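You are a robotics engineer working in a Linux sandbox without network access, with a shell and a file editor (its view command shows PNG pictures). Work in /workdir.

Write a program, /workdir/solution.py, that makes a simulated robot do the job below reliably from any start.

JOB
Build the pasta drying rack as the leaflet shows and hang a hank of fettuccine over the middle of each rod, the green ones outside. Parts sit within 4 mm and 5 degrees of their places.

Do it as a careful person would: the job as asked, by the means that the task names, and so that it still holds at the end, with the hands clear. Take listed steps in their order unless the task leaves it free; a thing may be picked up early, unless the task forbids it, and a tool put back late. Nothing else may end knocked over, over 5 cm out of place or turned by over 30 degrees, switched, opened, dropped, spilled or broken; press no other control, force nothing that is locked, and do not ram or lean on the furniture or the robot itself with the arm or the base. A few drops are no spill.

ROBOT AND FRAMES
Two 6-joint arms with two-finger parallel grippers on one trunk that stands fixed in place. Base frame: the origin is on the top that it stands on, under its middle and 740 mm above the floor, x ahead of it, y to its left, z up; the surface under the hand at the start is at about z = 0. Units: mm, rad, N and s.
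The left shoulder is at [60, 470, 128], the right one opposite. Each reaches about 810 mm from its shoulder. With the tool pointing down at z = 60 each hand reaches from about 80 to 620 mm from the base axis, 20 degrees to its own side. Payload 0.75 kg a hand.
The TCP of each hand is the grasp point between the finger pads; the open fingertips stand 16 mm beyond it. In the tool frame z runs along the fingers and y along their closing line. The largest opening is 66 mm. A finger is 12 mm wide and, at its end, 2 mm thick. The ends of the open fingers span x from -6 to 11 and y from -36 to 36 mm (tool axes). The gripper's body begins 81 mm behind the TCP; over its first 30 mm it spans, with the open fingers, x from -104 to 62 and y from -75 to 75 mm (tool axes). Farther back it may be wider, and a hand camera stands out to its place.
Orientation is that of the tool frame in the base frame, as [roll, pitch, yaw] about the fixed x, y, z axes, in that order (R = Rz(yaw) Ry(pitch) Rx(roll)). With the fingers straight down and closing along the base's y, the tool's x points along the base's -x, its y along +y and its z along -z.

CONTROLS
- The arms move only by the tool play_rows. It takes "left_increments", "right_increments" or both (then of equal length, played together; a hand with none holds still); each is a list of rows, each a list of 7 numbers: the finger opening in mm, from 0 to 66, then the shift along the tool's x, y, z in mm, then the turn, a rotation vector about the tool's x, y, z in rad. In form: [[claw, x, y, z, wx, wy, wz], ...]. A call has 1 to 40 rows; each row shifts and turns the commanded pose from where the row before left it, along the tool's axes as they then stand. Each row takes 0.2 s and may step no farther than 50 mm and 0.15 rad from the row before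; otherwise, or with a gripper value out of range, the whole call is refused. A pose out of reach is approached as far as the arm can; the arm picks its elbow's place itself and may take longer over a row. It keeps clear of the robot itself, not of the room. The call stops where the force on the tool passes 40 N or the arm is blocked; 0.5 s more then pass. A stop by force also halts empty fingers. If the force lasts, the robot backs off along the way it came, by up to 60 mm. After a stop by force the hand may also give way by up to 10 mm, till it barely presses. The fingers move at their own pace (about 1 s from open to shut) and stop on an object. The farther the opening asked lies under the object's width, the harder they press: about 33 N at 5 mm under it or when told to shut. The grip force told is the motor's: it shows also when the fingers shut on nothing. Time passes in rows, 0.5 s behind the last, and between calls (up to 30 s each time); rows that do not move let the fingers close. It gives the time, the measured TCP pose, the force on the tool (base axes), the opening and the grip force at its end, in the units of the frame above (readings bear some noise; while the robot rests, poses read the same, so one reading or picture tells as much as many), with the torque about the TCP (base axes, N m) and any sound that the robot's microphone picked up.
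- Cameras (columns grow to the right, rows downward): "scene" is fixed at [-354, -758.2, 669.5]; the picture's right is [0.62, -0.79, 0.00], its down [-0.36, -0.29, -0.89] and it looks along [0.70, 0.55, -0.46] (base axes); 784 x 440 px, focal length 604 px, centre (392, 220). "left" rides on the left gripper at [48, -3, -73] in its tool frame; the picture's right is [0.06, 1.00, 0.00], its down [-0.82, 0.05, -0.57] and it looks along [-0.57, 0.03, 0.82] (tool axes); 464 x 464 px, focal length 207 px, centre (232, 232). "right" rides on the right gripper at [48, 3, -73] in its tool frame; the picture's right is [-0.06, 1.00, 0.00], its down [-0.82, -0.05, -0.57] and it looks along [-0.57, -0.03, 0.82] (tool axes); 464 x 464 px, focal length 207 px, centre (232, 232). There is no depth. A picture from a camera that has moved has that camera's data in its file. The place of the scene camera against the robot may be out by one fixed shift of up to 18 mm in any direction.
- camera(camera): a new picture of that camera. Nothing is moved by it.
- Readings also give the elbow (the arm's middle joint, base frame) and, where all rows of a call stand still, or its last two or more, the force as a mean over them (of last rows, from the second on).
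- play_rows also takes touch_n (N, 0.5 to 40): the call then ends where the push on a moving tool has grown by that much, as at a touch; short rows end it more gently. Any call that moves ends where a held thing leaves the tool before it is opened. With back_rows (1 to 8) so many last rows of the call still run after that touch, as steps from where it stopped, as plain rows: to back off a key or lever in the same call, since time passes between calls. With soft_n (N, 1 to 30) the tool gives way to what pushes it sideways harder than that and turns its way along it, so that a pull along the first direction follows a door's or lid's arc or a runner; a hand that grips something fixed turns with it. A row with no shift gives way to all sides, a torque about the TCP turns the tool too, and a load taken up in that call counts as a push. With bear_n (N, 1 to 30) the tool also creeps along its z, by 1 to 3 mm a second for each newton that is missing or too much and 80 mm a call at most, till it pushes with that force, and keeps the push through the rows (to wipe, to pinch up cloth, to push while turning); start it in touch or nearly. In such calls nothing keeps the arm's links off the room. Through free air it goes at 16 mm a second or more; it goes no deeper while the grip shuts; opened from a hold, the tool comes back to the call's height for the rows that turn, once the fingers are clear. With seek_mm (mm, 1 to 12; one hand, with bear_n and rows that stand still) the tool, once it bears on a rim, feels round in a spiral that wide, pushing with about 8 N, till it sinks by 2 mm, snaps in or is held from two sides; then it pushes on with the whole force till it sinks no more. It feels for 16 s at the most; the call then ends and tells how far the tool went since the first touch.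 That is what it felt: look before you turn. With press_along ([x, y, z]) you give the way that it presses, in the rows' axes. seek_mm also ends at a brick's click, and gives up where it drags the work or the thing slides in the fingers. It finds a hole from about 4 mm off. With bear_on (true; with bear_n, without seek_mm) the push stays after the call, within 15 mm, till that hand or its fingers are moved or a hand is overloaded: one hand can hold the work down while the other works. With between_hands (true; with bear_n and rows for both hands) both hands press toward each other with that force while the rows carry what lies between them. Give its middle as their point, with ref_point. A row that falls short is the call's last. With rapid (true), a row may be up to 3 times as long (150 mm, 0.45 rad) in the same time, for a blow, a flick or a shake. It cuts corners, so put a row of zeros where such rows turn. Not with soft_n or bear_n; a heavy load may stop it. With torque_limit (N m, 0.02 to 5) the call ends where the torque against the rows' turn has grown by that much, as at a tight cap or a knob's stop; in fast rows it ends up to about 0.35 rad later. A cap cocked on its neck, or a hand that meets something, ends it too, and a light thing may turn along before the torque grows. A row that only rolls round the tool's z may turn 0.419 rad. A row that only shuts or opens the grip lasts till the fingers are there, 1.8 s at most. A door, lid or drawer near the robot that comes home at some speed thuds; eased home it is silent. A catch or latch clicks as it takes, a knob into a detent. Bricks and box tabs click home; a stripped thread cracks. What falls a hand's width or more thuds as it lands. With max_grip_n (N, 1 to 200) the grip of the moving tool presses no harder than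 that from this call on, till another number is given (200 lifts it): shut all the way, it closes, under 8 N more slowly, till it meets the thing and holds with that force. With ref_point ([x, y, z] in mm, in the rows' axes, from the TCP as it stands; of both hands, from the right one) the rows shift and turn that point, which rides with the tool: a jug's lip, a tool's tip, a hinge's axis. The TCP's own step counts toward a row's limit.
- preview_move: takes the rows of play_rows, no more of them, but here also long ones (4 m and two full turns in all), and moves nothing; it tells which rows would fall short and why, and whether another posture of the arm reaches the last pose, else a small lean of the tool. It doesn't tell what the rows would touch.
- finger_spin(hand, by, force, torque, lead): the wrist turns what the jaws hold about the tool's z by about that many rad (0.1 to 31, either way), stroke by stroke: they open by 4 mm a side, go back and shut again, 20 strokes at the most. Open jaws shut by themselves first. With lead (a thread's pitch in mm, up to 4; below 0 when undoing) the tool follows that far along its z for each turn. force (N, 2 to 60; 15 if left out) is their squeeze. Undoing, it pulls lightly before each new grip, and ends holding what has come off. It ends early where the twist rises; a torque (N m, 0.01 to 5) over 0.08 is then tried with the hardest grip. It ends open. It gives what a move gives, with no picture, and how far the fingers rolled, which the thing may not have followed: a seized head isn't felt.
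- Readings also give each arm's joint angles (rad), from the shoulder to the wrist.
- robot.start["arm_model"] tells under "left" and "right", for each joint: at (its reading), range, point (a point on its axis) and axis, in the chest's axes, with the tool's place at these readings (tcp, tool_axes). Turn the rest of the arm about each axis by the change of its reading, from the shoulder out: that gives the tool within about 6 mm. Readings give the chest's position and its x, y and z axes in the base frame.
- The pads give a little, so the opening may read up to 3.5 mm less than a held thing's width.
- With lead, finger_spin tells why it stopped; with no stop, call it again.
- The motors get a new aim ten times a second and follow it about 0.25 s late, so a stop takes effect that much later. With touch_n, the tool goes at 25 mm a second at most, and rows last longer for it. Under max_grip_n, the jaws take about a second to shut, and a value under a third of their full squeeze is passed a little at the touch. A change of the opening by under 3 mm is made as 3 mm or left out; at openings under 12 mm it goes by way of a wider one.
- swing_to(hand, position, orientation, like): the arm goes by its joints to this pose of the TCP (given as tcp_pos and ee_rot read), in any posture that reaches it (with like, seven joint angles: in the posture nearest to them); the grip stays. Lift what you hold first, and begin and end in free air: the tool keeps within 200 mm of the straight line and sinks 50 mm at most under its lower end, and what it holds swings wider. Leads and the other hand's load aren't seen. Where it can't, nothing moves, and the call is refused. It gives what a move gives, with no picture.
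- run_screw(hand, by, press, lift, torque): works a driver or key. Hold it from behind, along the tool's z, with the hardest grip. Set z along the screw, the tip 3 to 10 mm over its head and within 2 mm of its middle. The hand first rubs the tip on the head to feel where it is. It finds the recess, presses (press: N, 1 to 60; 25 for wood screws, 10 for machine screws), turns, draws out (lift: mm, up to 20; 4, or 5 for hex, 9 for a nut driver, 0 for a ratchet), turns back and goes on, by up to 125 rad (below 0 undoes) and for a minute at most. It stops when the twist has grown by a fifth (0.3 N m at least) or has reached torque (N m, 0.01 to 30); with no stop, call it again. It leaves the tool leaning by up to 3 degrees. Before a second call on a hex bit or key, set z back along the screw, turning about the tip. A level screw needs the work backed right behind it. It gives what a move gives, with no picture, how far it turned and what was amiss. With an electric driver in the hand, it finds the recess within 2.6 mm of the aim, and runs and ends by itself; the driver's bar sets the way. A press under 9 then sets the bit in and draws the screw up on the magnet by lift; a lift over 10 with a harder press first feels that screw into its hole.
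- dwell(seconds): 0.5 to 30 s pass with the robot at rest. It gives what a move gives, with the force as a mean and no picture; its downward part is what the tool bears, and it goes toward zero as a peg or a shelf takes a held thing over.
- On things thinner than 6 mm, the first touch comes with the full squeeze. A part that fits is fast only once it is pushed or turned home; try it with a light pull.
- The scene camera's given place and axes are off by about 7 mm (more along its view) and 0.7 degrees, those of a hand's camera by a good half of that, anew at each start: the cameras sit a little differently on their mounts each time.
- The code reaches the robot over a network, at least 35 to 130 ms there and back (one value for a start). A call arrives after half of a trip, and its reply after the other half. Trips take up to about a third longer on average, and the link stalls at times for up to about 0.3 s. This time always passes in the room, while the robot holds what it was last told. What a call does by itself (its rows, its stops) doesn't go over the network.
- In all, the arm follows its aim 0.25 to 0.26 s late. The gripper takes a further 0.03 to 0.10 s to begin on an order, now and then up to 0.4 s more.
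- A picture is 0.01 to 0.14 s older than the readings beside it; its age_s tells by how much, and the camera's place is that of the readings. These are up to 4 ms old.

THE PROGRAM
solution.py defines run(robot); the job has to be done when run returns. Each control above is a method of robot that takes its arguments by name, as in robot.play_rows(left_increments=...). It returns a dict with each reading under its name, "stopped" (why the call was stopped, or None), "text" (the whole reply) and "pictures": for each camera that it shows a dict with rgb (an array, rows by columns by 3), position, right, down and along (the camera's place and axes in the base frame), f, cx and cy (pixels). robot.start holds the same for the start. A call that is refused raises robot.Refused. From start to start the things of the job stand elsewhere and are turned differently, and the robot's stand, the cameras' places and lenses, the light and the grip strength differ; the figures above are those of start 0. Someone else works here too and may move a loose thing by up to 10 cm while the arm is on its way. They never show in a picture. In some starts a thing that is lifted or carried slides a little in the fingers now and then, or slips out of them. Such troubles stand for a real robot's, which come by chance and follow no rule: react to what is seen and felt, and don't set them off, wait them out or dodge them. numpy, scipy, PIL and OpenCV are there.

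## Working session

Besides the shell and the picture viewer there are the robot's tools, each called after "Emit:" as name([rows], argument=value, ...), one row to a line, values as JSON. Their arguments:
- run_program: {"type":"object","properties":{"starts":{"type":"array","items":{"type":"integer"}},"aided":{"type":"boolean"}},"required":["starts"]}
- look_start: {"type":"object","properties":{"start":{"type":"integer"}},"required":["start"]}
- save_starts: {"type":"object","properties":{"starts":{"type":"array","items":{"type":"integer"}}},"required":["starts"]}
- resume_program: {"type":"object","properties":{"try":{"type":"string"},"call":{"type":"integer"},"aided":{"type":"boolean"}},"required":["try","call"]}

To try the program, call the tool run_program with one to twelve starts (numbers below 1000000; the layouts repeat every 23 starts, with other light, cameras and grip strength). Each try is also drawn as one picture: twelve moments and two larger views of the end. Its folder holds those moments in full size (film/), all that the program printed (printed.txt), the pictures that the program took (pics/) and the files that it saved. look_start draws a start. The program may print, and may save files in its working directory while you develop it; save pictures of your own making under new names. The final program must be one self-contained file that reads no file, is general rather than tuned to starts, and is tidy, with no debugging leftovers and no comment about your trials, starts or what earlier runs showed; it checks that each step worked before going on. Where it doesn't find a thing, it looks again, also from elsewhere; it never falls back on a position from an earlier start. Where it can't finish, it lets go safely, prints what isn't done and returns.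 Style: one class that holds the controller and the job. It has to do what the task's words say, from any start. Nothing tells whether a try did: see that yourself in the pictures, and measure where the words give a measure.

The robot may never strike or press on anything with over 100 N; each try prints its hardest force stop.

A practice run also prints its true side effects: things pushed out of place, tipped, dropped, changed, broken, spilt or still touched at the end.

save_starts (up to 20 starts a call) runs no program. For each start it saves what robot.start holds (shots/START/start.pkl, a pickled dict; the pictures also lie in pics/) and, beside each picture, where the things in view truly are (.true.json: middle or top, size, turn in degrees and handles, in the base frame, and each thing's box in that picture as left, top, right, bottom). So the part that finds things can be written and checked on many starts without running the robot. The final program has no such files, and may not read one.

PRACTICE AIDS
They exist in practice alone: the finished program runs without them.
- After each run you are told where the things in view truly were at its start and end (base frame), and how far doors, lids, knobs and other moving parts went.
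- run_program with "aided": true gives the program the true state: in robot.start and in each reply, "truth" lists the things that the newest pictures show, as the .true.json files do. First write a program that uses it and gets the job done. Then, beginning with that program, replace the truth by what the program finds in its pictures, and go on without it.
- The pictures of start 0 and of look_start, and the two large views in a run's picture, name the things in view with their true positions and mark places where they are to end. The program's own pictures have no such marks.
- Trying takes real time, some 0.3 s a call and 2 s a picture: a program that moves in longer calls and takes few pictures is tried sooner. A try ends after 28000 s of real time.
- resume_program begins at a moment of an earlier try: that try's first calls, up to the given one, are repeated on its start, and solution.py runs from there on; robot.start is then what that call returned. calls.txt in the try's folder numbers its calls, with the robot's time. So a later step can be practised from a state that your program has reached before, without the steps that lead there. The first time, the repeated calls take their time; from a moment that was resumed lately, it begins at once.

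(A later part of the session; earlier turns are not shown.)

```bash
cd /workdir && cat src/d_core.py
```

```text
# ---------------------------------------------------------------- the job

class Trouble(Exception):
    """A step did not go as it should."""


class RackBuilder:
    """Holds the estimate of the scene, drives the arms and does the job."""

    OFFSET_SD = np.array([1.3, 0.8, 0.8, 2.7, 2.2, 3.5]) * DEG
    FLEX = np.array([0, 0, 0, 8, 8, 0]) / 1000
    FLEX_SD = np.array([0, 1.5, 3, 8, 8, 0]) / 1000
    SLACK_SD = np.array([0.002, 0.002, 0.002, 0.004, 0.003, 0.004])
    MOUNT_SD = np.array([3.5, 4, 5, 0.005, 0.005, 0.005])
    SAG = np.array([0, 2.2, 2.6, 9.7, 1.7, 0]) / 1000
    FRICTION = np.array([2.2, 3.8, 2.8, 2.2, 3.6, 2.6]) / 1000
    LOAD_FRICTION = np.array([0, 1.2, 1.2, 0, 0, 0]) / 1000
    REVERSAL = np.array([0.7, 2, 2.5, 3, 3, 3]) / 1000

    def __init__(self, robot):
        self.robot = robot
        self.random = np.random.default_rng(0)
        self.hands = [self.make_hand(name, robot.start) for name in ("left", "right")]
        self.read(robot.start)
        for hand in self.hands:
            hand.aim = hand.measured_at = hand.reading
            hand.command = hand.reading - 0.75 * self.SAG * gravity_torques(hand.shoulder, hand.reading)
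        self.clear_estimate()

    def make_hand(self, name, start):
        joints = start["arm_model"][name]
        sign = np.sign(joints["axis"][0][2])
        return Record(name=name, shoulder=np.add(start["chest position"], joints["point"][1]),
                      signs=np.array([sign, 1, 1, sign, 1, sign]), claw=66.0, load=None, grip=None, focus=0 * Z,
                      given_mount=inverse(self.reported_pose(name, start)) @ camera_pose(start["pictures"][name]),
                      way=np.zeros(6), rest=np.zeros(6))

    def other(self, hand):
        return self.hands[hand is self.hands[0]]

    # ------------------------------------------------------------ the estimate

    def clear_estimate(self):
        """Knows nothing of the scene. Till it is surveyed, the hands stay high and away from the back."""
        self.covariance = np.zeros((0, 0))
        for hand in self.hands:
            hand.errors, hand.mount = np.outer((0, 1, 0), self.FLEX), hand.given_mount
            hand.slot = self.add_states(np.diag(np.r_[self.OFFSET_SD, self.FLEX_SD, self.SLACK_SD, self.MOUNT_SD] ** 2))
        self.eyes = [Record(pose=np.eye(4), slot=self.add_states(np.zeros((6, 6)))) for _ in range(4)]
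        self.parts, self.steps, self.base, self.target = [], [], None, None
        self.floor, self.fences = 200.0, WALLS + [fence((520, 900), (-900, 900), 330)]

    def add_states(self, covariance):
        n = len(self.covariance)
        self.covariance = np.pad(self.covariance, (0, len(covariance)))
        self.covariance[n:, n:] = covariance
        return np.arange(n, len(self.covariance))

    def add_part(self, kind, T, covariance, ground=None):
        part = Record(kind=kind, shape=MODELS[kind], holder=None, seat=None, quality=None, lost=False, finder=None,
                      searches=0, failures=0, bad_grips=[], slot=self.add_states(np.zeros((6, 6))))
        self.parts.append(part)
        self.reset(part, T, covariance, ground=ground)
        return part

    def reset(self, part, T, covariance, holder=None, ground=None):
        """Starts a part's estimate anew at pose T, fixed to a hand, to another part or to the room."""
        if part.holder:
            part.holder.load = None
        if part.seat:
            part.seat.part = None
        if holder:
            holder.load = part
        part.holder, part.ground, part.seat, part.doubts, part.lift = holder, ground, None, 0, LIFT
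        part.pose = inverse(self.frame(part)) @ T
        self.transform(part.slot, np.zeros((6, 6)), covariance)

    def transform(self, slot, J, noise):
        """Maps the errors of six states by J and adds noise to them."""
        self.covariance[slot] = J @ self.covariance[slot]
        self.covariance[:, slot] = self.covariance[:, slot] @ J.T
        self.covariance[np.ix_(slot, slot)] += noise

    def loosen(self, part, covariance):
        self.transform(part.slot, np.eye(6), covariance)

    def jostle(self):
        """Allows for the rack having been nudged, and for its parts having shifted within their play."""
        self.loosen(self.base, spread(self.base.pose, 0.6, 0, 0, 0.15))
        for part in self.parts:
            if part.seat:
                fit, home = FITS[part.kind], part.seat.home
                pivot = adjoint(shift(fit.pivot))
                part.pose = home @ motion(0.85 * twist_between(home, part.pose))
                self.transform(part.slot, 0.85 * np.eye(6), 0.28 * pivot @ fit.slack @ pivot.T)

    @staticmethod
    def reported_pose(name, reply):
        return pose(Rotation.from_euler("xyz", reply[name + "_ee_rot"]).as_matrix(), reply[name + "_tcp_pos"])

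    def read(self, reply):
        """Takes from a reply the fingers' openings, and the joint angles that give the tools' poses."""
        for hand in self.hands:
            hand.width = reply[hand.name + "_gripper_width"]
            q = np.delete(reply[hand.name + "_joint angles"], 2) * hand.signs
            for _ in range(2):
                T = forward(hand.shoulder, q)
                q = q + np.linalg.solve(tool_twists(hand.shoulder, q), twist_between(T, self.reported_pose(hand.name, reply)))
            hand.reading = q

    @staticmethod
    def slack_kept(hand, q):
        """The share of each joint's slack, as last measured, that still holds in posture q."""
        return np.exp(-np.abs(q - hand.measured_at) / 0.3 - norm(q - hand.measured_at) / 0.8)

    def age_slack(self, hand):
        keep = 0.97 * self.slack_kept(hand, hand.reading)
        hand.errors[2] *= keep
        self.transform(hand.slot[12:18], np.diag(keep), np.diag((1 - keep ** 2) * self.SLACK_SD ** 2))
        hand.measured_at = hand.reading

    def joint_error(self, hand, q):
        return (hand.errors[0] + hand.errors[1] * gravity_torques(hand.shoulder, q)
                + hand.errors[2] * self.slack_kept(hand, q))

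    def joints(self, hand):
        return hand.reading + self.joint_error(hand, hand.reading)

    def tool(self, hand):
        return forward(hand.shoulder, self.joints(hand))

    def camera(self, hand):
        return self.tool(hand) @ hand.mount

    def frame(self, part):
        return self.tool(part.holder) if part.holder else self.where(part.ground) if part.ground else np.eye(4)

    def where(self, part):
        return self.frame(part) @ part.pose

    def tool_jacobian(self, hand):
        twists = joint_twists(hand.shoulder, self.joints(hand))
        J = np.zeros((6, len(self.covariance)))
        J[:, hand.slot[:18]] = np.hstack([twists, twists * gravity_torques(hand.shoulder, hand.reading), twists])
        return J

    def camera_jacobian(self, hand):
        J = self.tool_jacobian(hand)
        J[:, hand.slot[18:]] = adjoint(self.camera(hand))
        return J

    def part_jacobian(self, part):
        J = (self.tool_jacobian(part.holder) if part.holder else self.part_jacobian(part.ground) if part.ground
             else np.zeros((6, len(self.covariance))))
        J[:, part.slot] = adjoint(self.where(part))
        return J

    def sight_jacobian(self, hand, part):
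        """How the states move a part, in its own axes, against a hand's camera."""
        return adjoint(inverse(self.where(part))) @ (self.part_jacobian(part) - self.camera_jacobian(hand))

    def update(self, A, fit, floor):
        """Kalman update by an edge fit; A maps the states to the fitted twist."""
        damping = np.linalg.inv(np.eye(6) + fit.information @ floor)
        information, evidence = damping @ fit.information, damping @ fit.evidence
        PA = self.covariance @ A.T
        gain = PA @ np.linalg.inv(np.eye(6) + information @ A @ PA)
        step = gain @ evidence
        self.covariance -= gain @ information @ PA.T
        self.covariance = (self.covariance + self.covariance.T) / 2
        for hand in self.hands:
            hand.errors += step[hand.slot[:18]].reshape(3, 6)
            hand.mount = hand.mount @ motion(step[hand.slot[18:]])
        for thing in self.parts + self.eyes:
            thing.pose = thing.pose @ motion(step[thing.slot])

    def add_eye(self, hand):
        """Keeps a camera's present pose among the states, so that later pictures correct it too."""
        eye = Record(pose=self.camera(hand), slot=self.eyes.pop(0).slot)
        J = adjoint(inverse(eye.pose)) @ self.camera_jacobian(hand)
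        self.covariance[eye.slot] = J @ self.covariance
        self.covariance[:, eye.slot] = self.covariance @ J.T
        self.eyes.append(eye)
        return eye

    # ------------------------------------------------------------ looking

    def mask_robot(self, view, hand):
        """Marks in the view's depth image what the hand's own fingers and the other arm hide."""
        balls = moved(inverse(view.eye.pose), self.arm_balls(self.other(hand)))
        cells = np.stack(np.meshgrid(*[np.arange(1.5, n, 4) for n in view.size]), -1)
        rays = unit(np.dstack([(cells - view.centre) / view.f, np.ones(cells.shape[:2])])).astype(np.float32)
        along = rays @ balls[:, :3].T.astype(np.float32)
        inside = np.square(balls[:, 3] + 1) + np.square(along) - np.square(balls[:, :3]).sum(1)
        reach = np.where((inside > 0) & (along > 0), along - np.sqrt(np.abs(inside)), np.inf).min(-1)
        depth = cv2.erode((reach * rays[..., 2]).astype(np.float32), np.ones((2, 2)))
        view.depth = cv2.resize(depth, tuple(view.size.tolist()), interpolation=cv2.INTER_NEAREST)
        for hull in FINGER_HULLS:
            for side in (1, -1):
                points = apply(inverse(hand.mount), (hull + Y * hand.width / 2) * [1, side, 1])
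                outline = cv2.convexHull(np.rint(project(view, points)).astype(np.int32))
                cv2.fillConvexPoly(view.depth, outline, 0)
                cv2.polylines(view.depth, [outline], True, 0, 5)
        rail = project(view, apply(inverse(hand.mount), np.array([17.0, 0, -75])))
        view.depth[max(int(rail[1]) - 12, 380):] = 0

    def fit_fingers(self, view, hand):
        """Finds where the camera sits on the hand from the outline of the empty fingers."""
        ends = FINGER_EDGES + Y * hand.width / 2
        shape = model([box((0, 1), (0, 1), (0, 1))], [(e, [Z, -Z], False) for e in np.vstack([ends, ends * [1, -1, 1]])])
        M = inverse(hand.mount)
        A = np.zeros((6, len(self.covariance)))
        A[:, hand.slot[18:]] = -adjoint(hand.mount)
        fit = fit_edges(view, shape, M, A @ self.covariance @ A.T)
        if fit and fit.quality > 0.5:
            self.update(A, fit, np.diag([0.3, 0.1, 0.3, 0.003, 0.003, 0.003]) ** 2)

    def occluders(self, part, camera):
        back = inverse(camera)
        T = self.where(part)
        solids = []
        for thing in self.parts:
            if thing is not part and not thing.lost:
                U = self.where(thing)
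                sight, at = T[:3, 3] - camera[:3, 3], U[:3, 3] - camera[:3, 3]
                aside = at - sight * np.clip(at @ sight / (sight @ sight), 0, 1)
                if norm(aside) < thing.shape.radius + part.shape.radius:
                    solids.append((thing.shape.boxes, back @ U))
        return solids

    def leeway(self, part, far=False):
        """How a part may have moved unseen: slid down or turned in the fingers, slid along its rod,
        or been nudged where it lies."""
        if part.holder:
            J, down = adjoint(inverse(part.pose) @ shift(8 * Z)), np.r_[self.tool(part.holder)[2, :3] * [1, 0, 1], 0 * Z]
            slide = np.diag(np.square([2.5, 0.5, 2.5, 1.5 * DEG, (15 if far else 5) * DEG, DEG]))
            return J @ (slide + np.outer(down, down) * (13 if far else 4) ** 2) @ J.T
        if part.seat and part.kind.endswith("hank"):
            return np.diag(np.square([9, 2, 1, 2 * DEG, DEG, DEG]))
        if part.kind not in FITS:
            return spread(self.where(part), 5, 0, 0, 2)
        return spread(self.where(part), 4, 2, 2.5, 3)

    def measure(self, view, hand, part):
        """Fits one part to a view and, if the fit is good, updates the estimate by it. A part
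        that is held or fits poorly is fitted again as if it had moved."""
        camera, A = self.camera(hand), self.sight_jacobian(hand, part)
        M, doubt, others = inverse(camera) @ self.where(part), A @ self.covariance @ A.T, self.occluders(part, camera)
        vague = np.trace(doubt[:3, :3]) > 14 ** 2
        fit = None if vague and part.kind in FITS else fit_edges(view, part.shape, M, doubt, others)
        if fit is None or fit.count < (30 if vague else 12):
            return
        leeways = ([self.leeway(part), self.leeway(part, far=True)] if part.holder
                   else [self.leeway(part)] if fit.quality < 0.75 and fit.count >= 30 else [])
        for leeway in leeways:
            again = fit.quality < 0.9 and fit_edges(view, part.shape, M, doubt + leeway, others)
            if again and again.quality - 0.006 * again.surprise > max(fit.quality + (0.07 if part.holder else 0.14), 0.62):
                self.loosen(part, leeway)
                fit = again
        view.fits.append((part, fit))
        if fit.edges > 1:
            part.quality = np.average([fit.quality, 0.75], weights=[fit.count, 15])
            part.doubts = 0 if fit.quality > 0.7 else part.doubts + (fit.quality < 0.5 and fit.count >= 25)
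        if fit.quality >= 0.55:
            sight = apply(M, fit.points).mean(0) @ M[:3, :3]
            level, turn = MODEL_ERRORS.get(part.kind, (0.1, 0.001))
            floor = np.diag(np.repeat([level, turn], 3) ** 2)
            floor[:3, :3] += np.outer(sight, sight) * (0.05 if part.holder is hand else 0.25 / part.shape.girth) ** 2
            self.update(A, fit, floor)

    def look(self, hand, calibrate=False):
        """Takes a picture with a hand's camera and fits all known parts to it, sure ones first."""
        view = make_view(self.robot.camera(camera=hand.name)["pictures"][hand.name])
        for either in self.hands:
            self.age_slack(either)
        if calibrate:
            self.fit_fingers(view, hand)
        view.eye = self.add_eye(hand)
        self.mask_robot(view, hand)
        for part in self.parts:
            part.quality = None
            if part.holder:
                self.loosen(part, np.diag(np.repeat([0.1, 0.001], 3) ** 2))
        self.measure_all(view, hand, self.parts)
        if hand.load and (hand.load.quality or 1) < 0.58 and hand.load.doubts < 5:
            self.search_in_hand(view, hand)
        return view

    def search_in_hand(self, view, hand):
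        """Looks for a held part that has slid or turned far between the fingers; the step must then be planned anew."""
        part, pads = hand.load, self.tool(hand) @ shift(8 * Z)
        last, sights = self.where(part), [clues(view, part.kind, [])]
        slides = motions(self.random.normal(size=(10000, 6)) * [20, 0, 20, 0, 0.45, 0])
        starts = climb(part.kind, sights, pads @ slides @ inverse(pads) @ last, pads[:3, 1], self.random)
        found = max((refine(part.kind, sights, T, []) for T in starts), key=lambda fit: fit.quality)
        if found.quality > 0.7:
            self.reset(part, found.pose, self.leeway(part), hand)
            self.measure(view, hand, part)
        else:
            part.doubts += 1
        raise Trouble(f"the {part.kind} has shifted in the fingers")

    def measure_all(self, view, hand, parts):
        """Till the base has tied the two arms' frames together, each hand measures only what it has found."""
        for part in sorted(parts, key=lambda part: (part.doubts, part.kind != "base", -part.shape.radius)):
            known = self.steps or (part.ground or part).finder is hand
            if known and not part.lost and norm((self.where(part) - view.eye.pose)[:3, 3]) < 520:
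                self.measure(view, hand, part)

    # ------------------------------------------------------------ clearance

    def arm_balls(self, hand):
        q = self.joints(hand)
        return np.vstack([link_balls(hand.shoulder, q), foot_balls(hand.shoulder),
                          moved(forward(hand.shoulder, q), gripper_balls(hand.width))])

    def solids(self, but=()):
        return self.fences + [(part.shape.boxes, self.where(part)) for part in self.parts
                              if not part.lost and all(part is not other for other in but)]

    def clearance_test(self, hand, opening, solids, carried=None, alone=False):
        """A function that gives the arm's least gap to the room in a posture."""
        own = gripper_balls(opening)
        if carried is not None:
            own = np.vstack([own, carried])
        robot = np.vstack([TRUNK_BALLS, foot_balls(self.other(hand).shoulder) if alone else self.arm_balls(self.other(hand))])
        foot = foot_balls(hand.shoulder)

        def gap(q):
            tool = moved(forward(hand.shoulder, q), own)
            balls = np.vstack([tool, link_balls(hand.shoulder, q)])
            return min(gap_to_solids(balls, solids), (tool[:, 2] - tool[:, 3]).min() - self.floor,
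                       gap_between(balls, robot) - 12, gap_between(tool, foot))
        return gap

    def clearance_now(self, hand):
        load = hand.load
        return self.clearance_test(hand, max(hand.claw, hand.width), self.solids(but=[load]),
                                   moved(load.pose, part_balls(load.shape)) if load else None)

    def route(self, hand, goal):
        """A collision-free way in joint space from where the arm is to the goal, or None."""
        start, gap = self.joints(hand), self.clearance_now(hand)
        reach = np.array([550, 550, 400, 200, 220, 120])
        ends = [(q, min(gap(q), 22) - 2) for q in (start, goal)]
        known = {}

        def free(a, b):
            key = a.tobytes() + b.tobytes()
            if key not in known:
                path = np.linspace(a, b, int(norm((b - a) * reach) / 18) + 2)
                order = np.argsort(np.arange(len(path)) * 0.618 % 1)
                known[key] = all(gap(q) > min([20] + [g + 0.12 * norm((q - end) * reach) for end, g in ends])
                                 for q in path[order])
            return known[key]

        def raised(q, by):
            straight_up = solve(hand.shoulder, shift(400 * by * Z) @ forward(hand.shoulder, q))
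            return [q] if not by else [up for up in (straight_up, q - by * np.eye(6)[1]) if up is not None]

        lifts = (0, 0.1, 0.2, 0.35, 0.5, 0.7)
        for a, b in sorted(((a, b) for a in lifts for b in lifts), key=sum):
            for first in raised(start, a):
                for last in raised(goal, b):
                    if free(start, first) and free(last, goal) and free(first, last):
                        return [first, last, goal]
        for _ in range(300):
            first, last = (np.clip(q + self.random.normal(size=6) * 0.3 - 0.3 * np.eye(6)[1], JOINT_LOW, JOINT_HIGH)
                           for q in (start, goal))
            if free(start, first) and free(last, goal) and free(first, last):
                return [first, last, goal]
        return None

    # ------------------------------------------------------------ moving

    def play(self, hand, commands, **options):
        """Sends joint commands, one a row, as the tool's steps between them."""
        for i in range(0, len(commands), 40):
            poses = [forward(hand.shoulder, q) for q in [hand.command, *commands[i:i + 40]]]
            rows = [[float(hand.claw), *twist_between(A, B).tolist()] for A, B in zip(poses, poses[1:])]
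            reply = self.robot.play_rows(**{hand.name + "_increments": rows}, **options)
            hand.command = np.array(commands[i:i + 40][-1])
            self.read(reply)
            if reply["stopped"] or "out of reach" in reply["text"]:
                hand.command = hand.aim = hand.reading
                raise Trouble(f"the {hand.name} arm was stopped: {reply['stopped'] or 'out of reach'}")
            if hand.load and not hand.claw and not self.grips(hand):
                raise Trouble(f"the {hand.load.kind} has left the {hand.name} hand")

    @staticmethod
    def grips(hand):
        return -5 < hand.width - hand.grip.width < 4

    def lead(self, hand, q):
        """How far the command must be ahead of the joints, against their sag and friction."""
        torque = gravity_torques(hand.shoulder, q)
        return (self.FRICTION + self.LOAD_FRICTION * np.abs(torque)) * hand.way - self.SAG * torque

    def follow(self, hand, path, pace, free=True):
        """Moves through true joint angles at `pace` mm a row. What the arm falls short by in
        free air is added to the next commands."""
        corners, way_length = [hand.command], norm(path[-1] - self.joints(hand))
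        for q in path:
            wanted = q - self.joint_error(hand, q)
            hand.rest = hand.rest * np.exp(-norm(wanted + hand.rest - hand.aim) / 0.7)
            hand.way = np.clip(hand.way + (wanted + hand.rest - hand.aim) / self.REVERSAL, -1, 1)
            hand.aim = wanted + hand.rest
            corners.append(hand.aim + self.lead(hand, wanted))
        fine = np.vstack([np.linspace(a, b, int(np.abs(b - a).max() / 0.03) + 2) for a, b in zip(corners, corners[1:])])
        poses = [forward(hand.shoulder, q) for q in fine]
        steps = [twist_between(A, B) for A, B in zip(poses, poses[1:])]
        length = np.r_[0, np.cumsum([max(norm(s[:3]), 300 * norm(s[3:]), 200 * np.abs(dq).max(), 1e-9)
                                     for s, dq in zip(steps, np.diff(fine, axis=0))])]
        rows = int(length[-1] / pace) + 1
        strides = np.r_[0.35, 0.7, np.ones(rows - 1), 0.6, 0.3] if rows > 2 else np.ones(rows)
        marks = np.cumsum(strides) / strides.sum() * length[-1]
        self.play(hand, np.array([np.interp(marks, length, column) for column in fine.T]).T)
        if free:
            tip = shift(apply(hand.load.pose, hand.focus) if hand.load else 0 * Z)
            twists = adjoint(inverse(tip)) @ tool_twists(hand.shoulder, wanted)
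            miss = np.clip(twists @ (wanted - hand.reading), *np.outer((-1, 1), np.repeat([6, 0.02], 3)))
            hand.rest = hand.rest + np.linalg.solve(twists, miss * np.repeat([0.45 if way_length > 0.15 else 0.75, 0.2], 3))

    def travel(self, hand, goal):
        """Moves to a posture by a clear way; tells whether there is one."""
        path = self.route(hand, goal)
        if path:
            self.follow(hand, path, 30 if hand.load else 40)
        return bool(path)

    def glide(self, hand, T, pace=14.0, free=True):
        """Moves the tool in a straight line to pose T."""
        start = self.tool(hand)
        twist = twist_between(start, T)
        count = int(norm(twist[:3]) / 15) + 1
        path = [solve(hand.shoulder, start @ motion(twist * (i + 1) / count), 0.04) for i in range(count)]
        if path[-1] is None:
            raise Trouble(f"the {hand.name} arm cannot reach its aim")
        self.follow(hand, [q for q in path if q is not None], pace, free)

    def settle(self, hand, T, tolerance, tries=3):
        """Glides to T and corrects until the tool is within the tolerance. If it stays short
        of T, the fingertips have met something, and it eases off."""
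        rest = hand.rest
        for _ in range(tries):
            self.glide(hand, T)
            miss = twist_between(T, self.tool(hand))
            if norm(miss[:3]) < tolerance and norm(miss[3:]) < DEG:
                return
        if miss[2] < -tolerance:
            hand.rest = rest
            self.glide(hand, T @ shift((miss[2] - 1.5) * Z), free=False)

    def set_fingers(self, hand, opening, **options):
        hand.claw = opening
        self.play(hand, [hand.command], **options)

    def withdraw(self, hand, height):
        """Takes a hand out of the work as far as the way is clear: an empty one backwards,
        and then straight up to that height."""
        gap, T, path = self.clearance_now(hand), self.tool(hand), []
        least = min(gap(self.joints(hand)), 4) - 2
        for step, count in ((-10 * T[:3, 2], 0 if hand.load or least >= 2 else 4), (10 * Z, 30)):
            for _ in range(count):
                q = solve(hand.shoulder, shift(step) @ T)
                if q is None or gap(q) < least or T[2, 3] > height:
                    break
                T = shift(step) @ T
                path.append(q)
        if path:
            self.follow(hand, path, 16)

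    # ------------------------------------------------------------ the two arms

    @staticmethod
    def swept_balls(hand, postures, opening=66.0):
        return np.vstack([np.vstack([link_balls(hand.shoulder, q), moved(forward(hand.shoulder, q), gripper_balls(opening))])
                          for q in postures])

    def park(self, hand):
        q = np.array([-0.25 * np.sign(hand.shoulder[1]), -0.55, 1.75, 0, 1.5, 0])
        if norm(self.joints(hand) - q) > 0.15 and not self.travel(hand, q):
            raise Trouble(f"the {hand.name} arm cannot get out of the way")

    def make_way(self, hand, postures):
        """Parks the other arm if it stands near any of this arm's coming postures."""
        if gap_between(self.swept_balls(hand, postures), self.arm_balls(self.other(hand))) < 25:
            self.park(self.other(hand))

    def go(self, hand, q):
        """Travels to a posture, with the other arm parked first if it bars the way."""
        self.make_way(hand, [q])
        if not self.travel(hand, q):
            self.park(self.other(hand))
            if not self.travel(hand, q):
                raise Trouble(f"there is no clear way for the {hand.name} arm")
```

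```bash
cd /workdir && cat src/e_find.py src/f_plan.py
```

```text
    # ------------------------------------------------------------ finding things

    def overlook(self, hand, point, reach, views, beside=0 * Z):
        """Looks down on a point from about that far, from a side unlike those of the earlier
        views and at right angles to the direction `beside`, and adds the new view to them."""
        options = []
        for azimuth, lean, far in product(np.arange(0, 360, 15) * DEG, (5, 15, 25, 40), (1, 1.2, max(1.3, 280 / reach))):
            T = pose(rot_z(azimuth) @ rot_y((180 - lean) * DEG), point) @ shift(-reach * far * Z)
            q = solve(hand.shoulder, T)
            if q is not None:
                side = unit((T @ hand.mount)[:3, 3] - point)
                alike = sum(np.exp(-(norm(side - unit(view.eye.pose[:3, 3] - point)) / 0.4) ** 2) for view in views)
                cost = strain(q) + abs(lean - 15) / 40 + 2 * far + 2 * alike - 2 * norm(np.cross(side, beside)[2])
                options.append((cost + 0.2 * self.random.random(), q))
        self.park(self.other(hand))
        hand.claw = 66.0
        gap = self.clearance_now(hand)
        clear = (q for _, q in sorted(options, key=lambda option: option[0]) if gap(q) > 22)
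        if not any(self.travel(hand, q) for q in islice(clear, 4)):
            raise Trouble(f"the {hand.name} camera cannot get a view")
        views.append(self.look(hand, calibrate=True))

    def sight(self, hand, part, T, view):
        """Takes in that the hand's last view shows a part at what the estimate takes for pose T."""
        information = np.diag(np.repeat([5, 1.6 * DEG], 3) ** -2.0)
        fit = Record(information=information, evidence=information @ twist_between(self.where(part), T))
        self.update(self.sight_jacobian(hand, part), fit, np.zeros((6, 6)))
        part.lost, part.finder = False, hand
        self.measure_all(view, hand, [part])

    def add_level_part(self, kind, T):
        """Adds a thing that stands on the table, somewhere about pose T."""
        turn, height = OUTLINES[kind].rests[0]
        T = level_pose([*T[:2, 3], height], T[:3, 0] * [1, 1, 0]) @ pose(turn)
        return self.add_part(kind, T, spread(T, 60, 0.4, 0.1, 15))

    def ground_at(self, T):
        """The base or tray that a part at pose T lies on, if any."""
        for part in self.parts:
            if part.kind in ("base", *KITS) and not part.lost:
                if (np.abs(apply(inverse(part.pose), T[:3, 3])[:2]) < OUTLINES[part.kind].half[:2]).all():
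                    return part
        return None

    def recognise(self, part, views, reach):
        """Searches the views for a part, and starts its estimate anew where it is found."""
        last = self.where(part)
        part.lost = True
        known = [(BOARD if other is self.base else other.shape.boxes, self.where(other))
                 for other in self.parts if not other.lost and other.ground is not part]
        found = search(part.kind, views, known, last, reach, self.random)
        if not found.sure:
            return False
        T = min((found.pose @ twin for twin in twins(part.kind)), key=lambda U: norm(twist_between(last, U)[3:]))
        part.lost, part.doubts = False, 0
        if norm(T[:3, 3] - last[:3, 3]) < 4 and turn_between(part.kind, last, T) < 4 * DEG:
            return True
        if part.kind not in FITS:
            T = level_pose([*T[:2, 3], last[2, 3]], T[:3, 0] * [1, 1, 0]) @ pose(OUTLINES[part.kind].rests[0][0])
            self.reset(part, T, spread(T, 5, 0.4, 0.1, 2))
        elif part.seat and norm(T[:3, 3] - self.seat_pose(part.seat)[:3, 3]) < 8:
            self.loosen(part, self.leeway(part))
        else:
            T = level_pose(T[:3, 3], T[:3, 0]) if part.kind == "rod" else T
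            self.reset(part, T, spread(T, 3, 3, 3, 3), ground=self.ground_at(T))
        return True

    def find(self, part):
        """Looks for a lost part round its last place from several sides, farther each time,
        and checks what it finds from nearer by."""
        last = self.where(part)
        place = last[:3, 3]
        hands = sorted((hand for hand in self.hands if not hand.load), key=lambda hand: norm(hand.shoulder - place))
        hand, views = hands[-(part.searches == 2)], []
        part.searches += 1
        height = 2 * max(height for _, height in OUTLINES[part.kind].rests) if part.kind in FITS else 200
        for either in self.hands:
            self.withdraw(either, height + 50)
        self.floor = height
        for _ in range(3):
            self.overlook(hand, place * [1, 1, part.seat is not None], 290, views)
        if self.recognise(part, views, 60 + 70 * part.searches) and part.kind in FITS:
            for _ in range(2):
                self.overlook(hand, self.where(part)[:3, 3], 170, views)
            if not self.recognise(part, views[-3:], 15):
                self.reset(part, last, self.leeway(part))
        self.floor = 0.0
        if part.lost:
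            raise Trouble(f"a {part.kind} is not to be seen")
        self.measure_all(views[-1], hand, [part])
        part.searches = 0

    def survey_tray(self, hand, missing):
        """Finds the tray on a hand's side, and which of its parts lie in their places; so many may be missing."""
        place, views = np.array([330, 0.6 * hand.shoulder[1], 0]), []
        kinds = [kind for kind in KITS if all(part.kind != kind for part in self.parts)]
        for _ in range(6):
            self.overlook(hand, place, 300, views)
            found = max((search_tray(kind, views[-1], place, self.random) for kind in kinds), key=lambda fit: fit.merit + fit.kit)
            if found.merit > SURE:
                aimed, place = place, found.pose[:3, 3] * [1, 1, 0]
                if found.kit > 0.75 and norm(place - aimed) < 50:
                    break
        else:
            raise Trouble(f"no tray is to be seen on the {hand.name}")
        tray, views = self.add_level_part(found.kind, found.pose), views[-1:]
        self.sight(hand, tray, found.pose, views[0])
        kit = [self.add_part(kind, tray.pose @ shift(at), spread(tray.pose, 1.5, 0.5, 0.7, 1), tray) for kind, at in KITS[tray.kind]]
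        self.measure_all(views[0], hand, kit)
        for _ in range(3):
            self.overlook(hand, tray.pose[:3, 3], 290, views)
        if sum(not self.recognise(part, views[1:], 0) for part in kit) > missing or not self.recognise(tray, views[1:], 0):
            raise Trouble(f"the pictures of the {tray.kind} do not agree")
        return tray, views[1:]

    def survey_base(self, hand, place):
        """Finds the base with one hand's camera; the second hand thereby learns the first one's frame."""
        views = []
        if self.base:
            self.base.lost = True
        for count in range(1, 8):
            self.overlook(hand, place, 290, views)
            if count >= 3:
                known = [(part.shape.boxes, self.where(part)) for part in self.parts if not part.lost]
                found = search("base", views[-3:], known, self.base.pose if self.base else shift(place), 200, self.random)
                if found.merit > SURE:
                    self.base = self.base or self.add_level_part("base", found.pose)
                    T = max((found.pose @ twin for twin in twins("base")), key=lambda U: U[:3, 0] @ self.base.pose[:3, 0])
                    return self.sight(hand, self.base, T, views[-1])
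        raise Trouble("the base is not to be seen")

    def survey(self, missing):
        """Finds the trays with their parts, the leaflet and the base."""
        self.clear_estimate()
        for hand in self.hands:
            self.look(hand, calibrate=True)
        fences, places = list(WALLS), []
        for hand in self.hands:
            tray, views = self.survey_tray(hand, missing)
            places.append(tray.pose[:3, 3])
            fences.append(fence((150, 900), tray.pose[1, 3] + np.sign(hand.shoulder[1]) * np.array([240, 900]), 100))
            if tray.kind == "pasta tray":
                leaflet = self.add_level_part("leaflet", pose(rot_z(-np.pi / 2), places[-1] + 250 * X))
                if self.recognise(leaflet, views, 200):
                    self.loosen(leaflet, spread(leaflet.pose, 20, 0, 0, 3))
                    self.sight(hand, leaflet, leaflet.pose, views[-1])
                else:
                    leaflet.searches = np.inf
                    fences += self.fences
        for hand in self.hands[::-1]:
            self.survey_base(hand, self.base.pose[:3, 3] if self.base else np.mean(places, axis=0))
        self.floor, self.fences = 0.0, fences
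        self.lay_out_seats()

    # ------------------------------------------------------------ planning

    def lay_out_seats(self):
        """The leaflet's steps, each a list of seats: the places of its parts on the base."""
        def seat(kind, at, *supports):
            return Record(kind=kind, home=shift(at), supports=supports, part=None, redone=0)

        ground = Record(part=self.base)
        posts = [seat("post", (x, 0, 89), ground) for x in (-POST_X, POST_X)]
        bars = [seat("bar", (post.home[0, 3], 0, 170.5), post) for post in posts]
        rods = [seat("rod", (0, y, 177), *bars) for y in NOTCH_Y]
        self.steps = [posts, bars, rods] + [[seat(kind, (0, rod.home[1, 3], 131), rod) for rod in pair]
                                            for kind, pair in (("yellow hank", rods[1:3]), ("green hank", rods[::3]))]

    def seat_pose(self, seat):
        """Where the part of a seat belongs, given where the parts under it are."""
        home = self.base.pose @ seat.home
        if seat.kind == "post" or any(support.part is None for support in seat.supports):
            return home
        under = [self.where(support.part) for support in seat.supports]
        if seat.kind == "bar":
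            return pose(home[:3, :3], apply(under[0], 81.5 * Z))
        if seat.kind == "rod":
            a, b = (apply(T, np.array([0, seat.home[1, 3], 6.7])) for T in under)
            T = level_pose((a + b) / 2, b - a)
        else:
            T = level_pose(under[0][:3, 3], under[0][:3, 0]) @ shift(-HANK_ARCH * Z)
        return T @ shift(X * apply(inverse(T), home[:3, 3])[0] / 2)

    def choices(self, kind):
        return [(hand, grip) for hand in self.hands for grip in GRASPS[kind]]

    @staticmethod
    def stance(hand, grip, T, raised, solids, cost=0.0, **more):
        """A way to hold a part at pose T: the postures there, backed off and raised. None if out of reach."""
        tool, postures = T @ grip.tool, []
        for U in (tool, tool @ shift(-BACK_OFF * Z), raised @ grip.tool):
            postures.append(solve(hand.shoulder, U))
            if postures[-1] is None or np.abs(postures[-1] - postures[0]).max() > 0.9:
                return None
        return Record(hand=hand, grip=grip, pose=T, postures=postures, solids=solids, crowding=None,
                      cost=cost + grip.cost / 2 + 2 * max(map(strain, postures)), **more)

    def crowding(self, stance):
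        """A cost for how near a stance comes to other things."""
        if stance.crowding is None:
            there, back, up = stance.postures
            opened, shut = (self.clearance_test(stance.hand, width, stance.solids, alone=True)
                            for width in (stance.grip.opening, stance.grip.width))
            gap = opened(there)
            if gap > stance.grip.least:
                gap = min(gap, opened(0.6 * there + 0.4 * back), opened(back) - 3, shut((there + up) / 2), shut(up) - 3)
            stance.crowding = 4 * max(1 - gap / 12, 0) ** 2 if gap > stance.grip.least else np.inf
        return stance.crowding

    def picks(self, parts):
        found = []
        for part in parts:
            T, solids = self.where(part), self.solids(but=[part])
            for hand, grip in self.choices(part.kind):
                cost = part.failures + 3 * sum(hand is h and grip is g for h, g in part.bad_grips)
                found.append(self.stance(hand, grip, T, shift(part.lift * Z) @ T, solids, cost, part=part))
        return list(filter(None, found))

    def places(self, choices, seat, solids):
        goal, fit, found = self.seat_pose(seat), FITS[seat.kind], []
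        for twin, swing in product(twins(seat.kind), fit.swings):
            raised, cost = over(seat.kind, goal, fit.rise, swing) @ twin, np.abs(swing) @ [1.5, 12]
            ends = {drop: over(seat.kind, goal, drop, swing) @ twin for drop in {grip.drop for _, grip in choices}}
            found += [self.stance(hand, grip, ends[grip.drop], raised, solids, cost, seat=seat, twin=twin, swing=swing)
                      for hand, grip in choices]
        return list(filter(None, found))

    def cheapest(self, picks, places):
        """The cheapest pair of a pick and a place that have the same hand and grip, or None."""
        by_choice, best = {}, None
        for place in places:
            by_choice.setdefault((place.hand.name, id(place.grip)), []).append(place)
        pairs = [Record(pick=pick, place=place, cost=pick.cost + place.cost + 0.3 * (1 - place.pose[2, :3] @ pick.pose[2, :3]))
                 for pick in picks for place in by_choice.get((pick.hand.name, id(pick.grip)), ())]
        for pair in sorted(pairs, key=lambda pair: pair.cost):
            if best and pair.cost >= best.cost:
                break
            for end in (pair.pick, pair.place):
                pair.cost += self.crowding(end) if np.isfinite(pair.cost) else 0
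            if pair.cost < (best.cost if best else np.inf):
                best = pair
        return best

    def free_spots(self, kind, solids):
        """Random poses in which a part would rest clear of all else, on the table, the base or a tray."""
        balls = part_balls(MODELS[kind])
        for _ in range(2500):
            rests = OUTLINES[kind].rests
            turn, height = rests[self.random.integers(len(rests))]
            T = pose(rot_z(self.random.uniform(0, 2 * np.pi)) @ turn, [*self.random.uniform((130, -520), (500, 420)), height])
            ground = self.ground_at(T)
            T[2, 3] += (24 if ground is self.base else 4) if ground else 0
            there = moved(shift(7 * Z) @ T, balls)
            if gap_to_solids(there, solids) > 5 and gap_between(there, TRUNK_BALLS) > 30:
                if not ground or (np.abs(apply(inverse(ground.pose), there[:, :3])[:, :2]) < OUTLINES[ground.kind].half[:2]).all():
                    yield T

    def detour(self, picks, seat, solids):
        """The first leg of a way to a seat on which the part is set down and taken anew, or None."""
        def usable(stances):
            sorts = {}
            for s in sorted(stances, key=lambda s: s.cost):
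                alike = sorts.setdefault((s.hand.name, s.grip.width, s.grip.depth), [])
                if len(alike) < 12 and np.isfinite(self.crowding(s)):
                    alike.append(s)
            return sum(sorts.values(), [])

        def choices_of(stances):
            return list({(s.hand.name, id(s.grip)): (s.hand, s.grip) for s in stances}.values())

        def stances_at(T, rise, others):
            return [s for hand, grip in choices_of(others) if (s := self.stance(hand, grip, T, shift(rise * Z) @ T, solids, seat=None))]

        picks, places = usable(picks), usable(self.places(self.choices(seat.kind), seat, solids))
        others = [other for step in self.steps for other in step
                  if other.kind == seat.kind and other.part is None and other is not seat]
        stops = [(self.seat_pose(other), other) for other in others] + [(T, None) for T in self.free_spots(seat.kind, solids)]
        found = []
        for T, other in stops if picks and places else ():
            first = self.cheapest(picks, self.places(choices_of(picks), other, solids) if other else stances_at(T, LIFT, picks))
            second = first and self.cheapest(stances_at(T, FITS[seat.kind].rise if other else LIFT, places), places)
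            if second:
                first.cost += second.cost + 2 * (other is None and T[2, 3] > 50)
                found.append(first)
                if len(found) == 12:
                    break
        return min(found, key=lambda pair: pair.cost, default=None)

    def candidates(self, kind):
        """The loose parts of a kind, and the solids that stay; a part that lies on the rack goes first."""
        loose = [part for part in self.parts if part.kind == kind and not (part.seat or part.lost)]
        loose = [part for part in loose if part.ground is self.base][:1] or loose
        if not loose:
            for part in self.parts:
                if part.kind == kind:
                    part.searches %= 4
            raise Trouble(f"there is no {kind} left to take")
        return loose, self.solids(but=loose if len(loose) == 1 else ())

    def choose_seat(self, seats):
        """Of a step's open seats, the one that would get hardest to fill after the others,
        or else the one that keeps the rack best in balance."""
        if len(seats) == 1:
            return seats[0]
        kind = seats[0].kind
        parts, solids = self.candidates(kind)
        picks = [self.picks([part]) for part in parts]
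        moment = sum(seat.home[1, 3] for step in self.steps for seat in step if seat.part)

        def costs(seat, more):
            places = self.places(self.choices(kind), seat, solids + more)
            return [plan.cost if (plan := self.cheapest(stances, places)) else 30 for stances in picks]

        def urgency(seat):
            others = [(MODELS[kind].boxes, self.seat_pose(other)) for other in seats if other is not seat]
            now = min(costs(seat, []))
            return np.mean(costs(seat, others)) - now + 30 * (now == 30) - abs(moment + seat.home[1, 3]) / 40

        return max(seats, key=urgency)

    def viewpoint(self, hand, targets, busy, beside):
        """A posture from which the hand's camera sees the target points, clear of the `busy`
        balls, and if it can at right angles to the direction `beside`."""
        middle, options, solids = np.mean(targets, axis=0), [], self.solids()
        for azimuth in np.arange(0, 360, 20) * DEG:
            aligned = abs(unit(beside[:2]) @ [np.cos(azimuth), np.sin(azimuth)])
            for lean, roll, reach in product((30, 45, 60, 75), range(4), (90, 130, 190, 270)):
                R = rot_z(azimuth) @ rot_y((180 - lean) * DEG) @ rot_z(roll * np.pi / 2)
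                T = pose(R, middle) @ shift((-0.1 * reach, 0, -reach))
                q = solve(hand.shoulder, T)
                if q is not None:
                    cost = strain(q) + reach / 90 + abs(lean - 55) / 60 + 1.2 * aligned ** 2
                    options.append((cost + 0.15 * norm(q - hand.reading), q, T))
        gap = self.clearance_test(hand, 66, solids, alone=True)
        for _, q, T in sorted(options, key=lambda option: option[0])[:400]:
            eye = (T @ hand.mount)[:3, 3]
            sight = np.vstack([beads(eye, target + 0.15 * (eye - target), 3) for target in targets])
            if (gap_between(self.swept_balls(hand, [q]), busy) > 30 and gap_between(sight, busy) > 3 and gap(q) > 25
                    and gap_to_solids(sight, solids) > 0):
                return q
        return None
```

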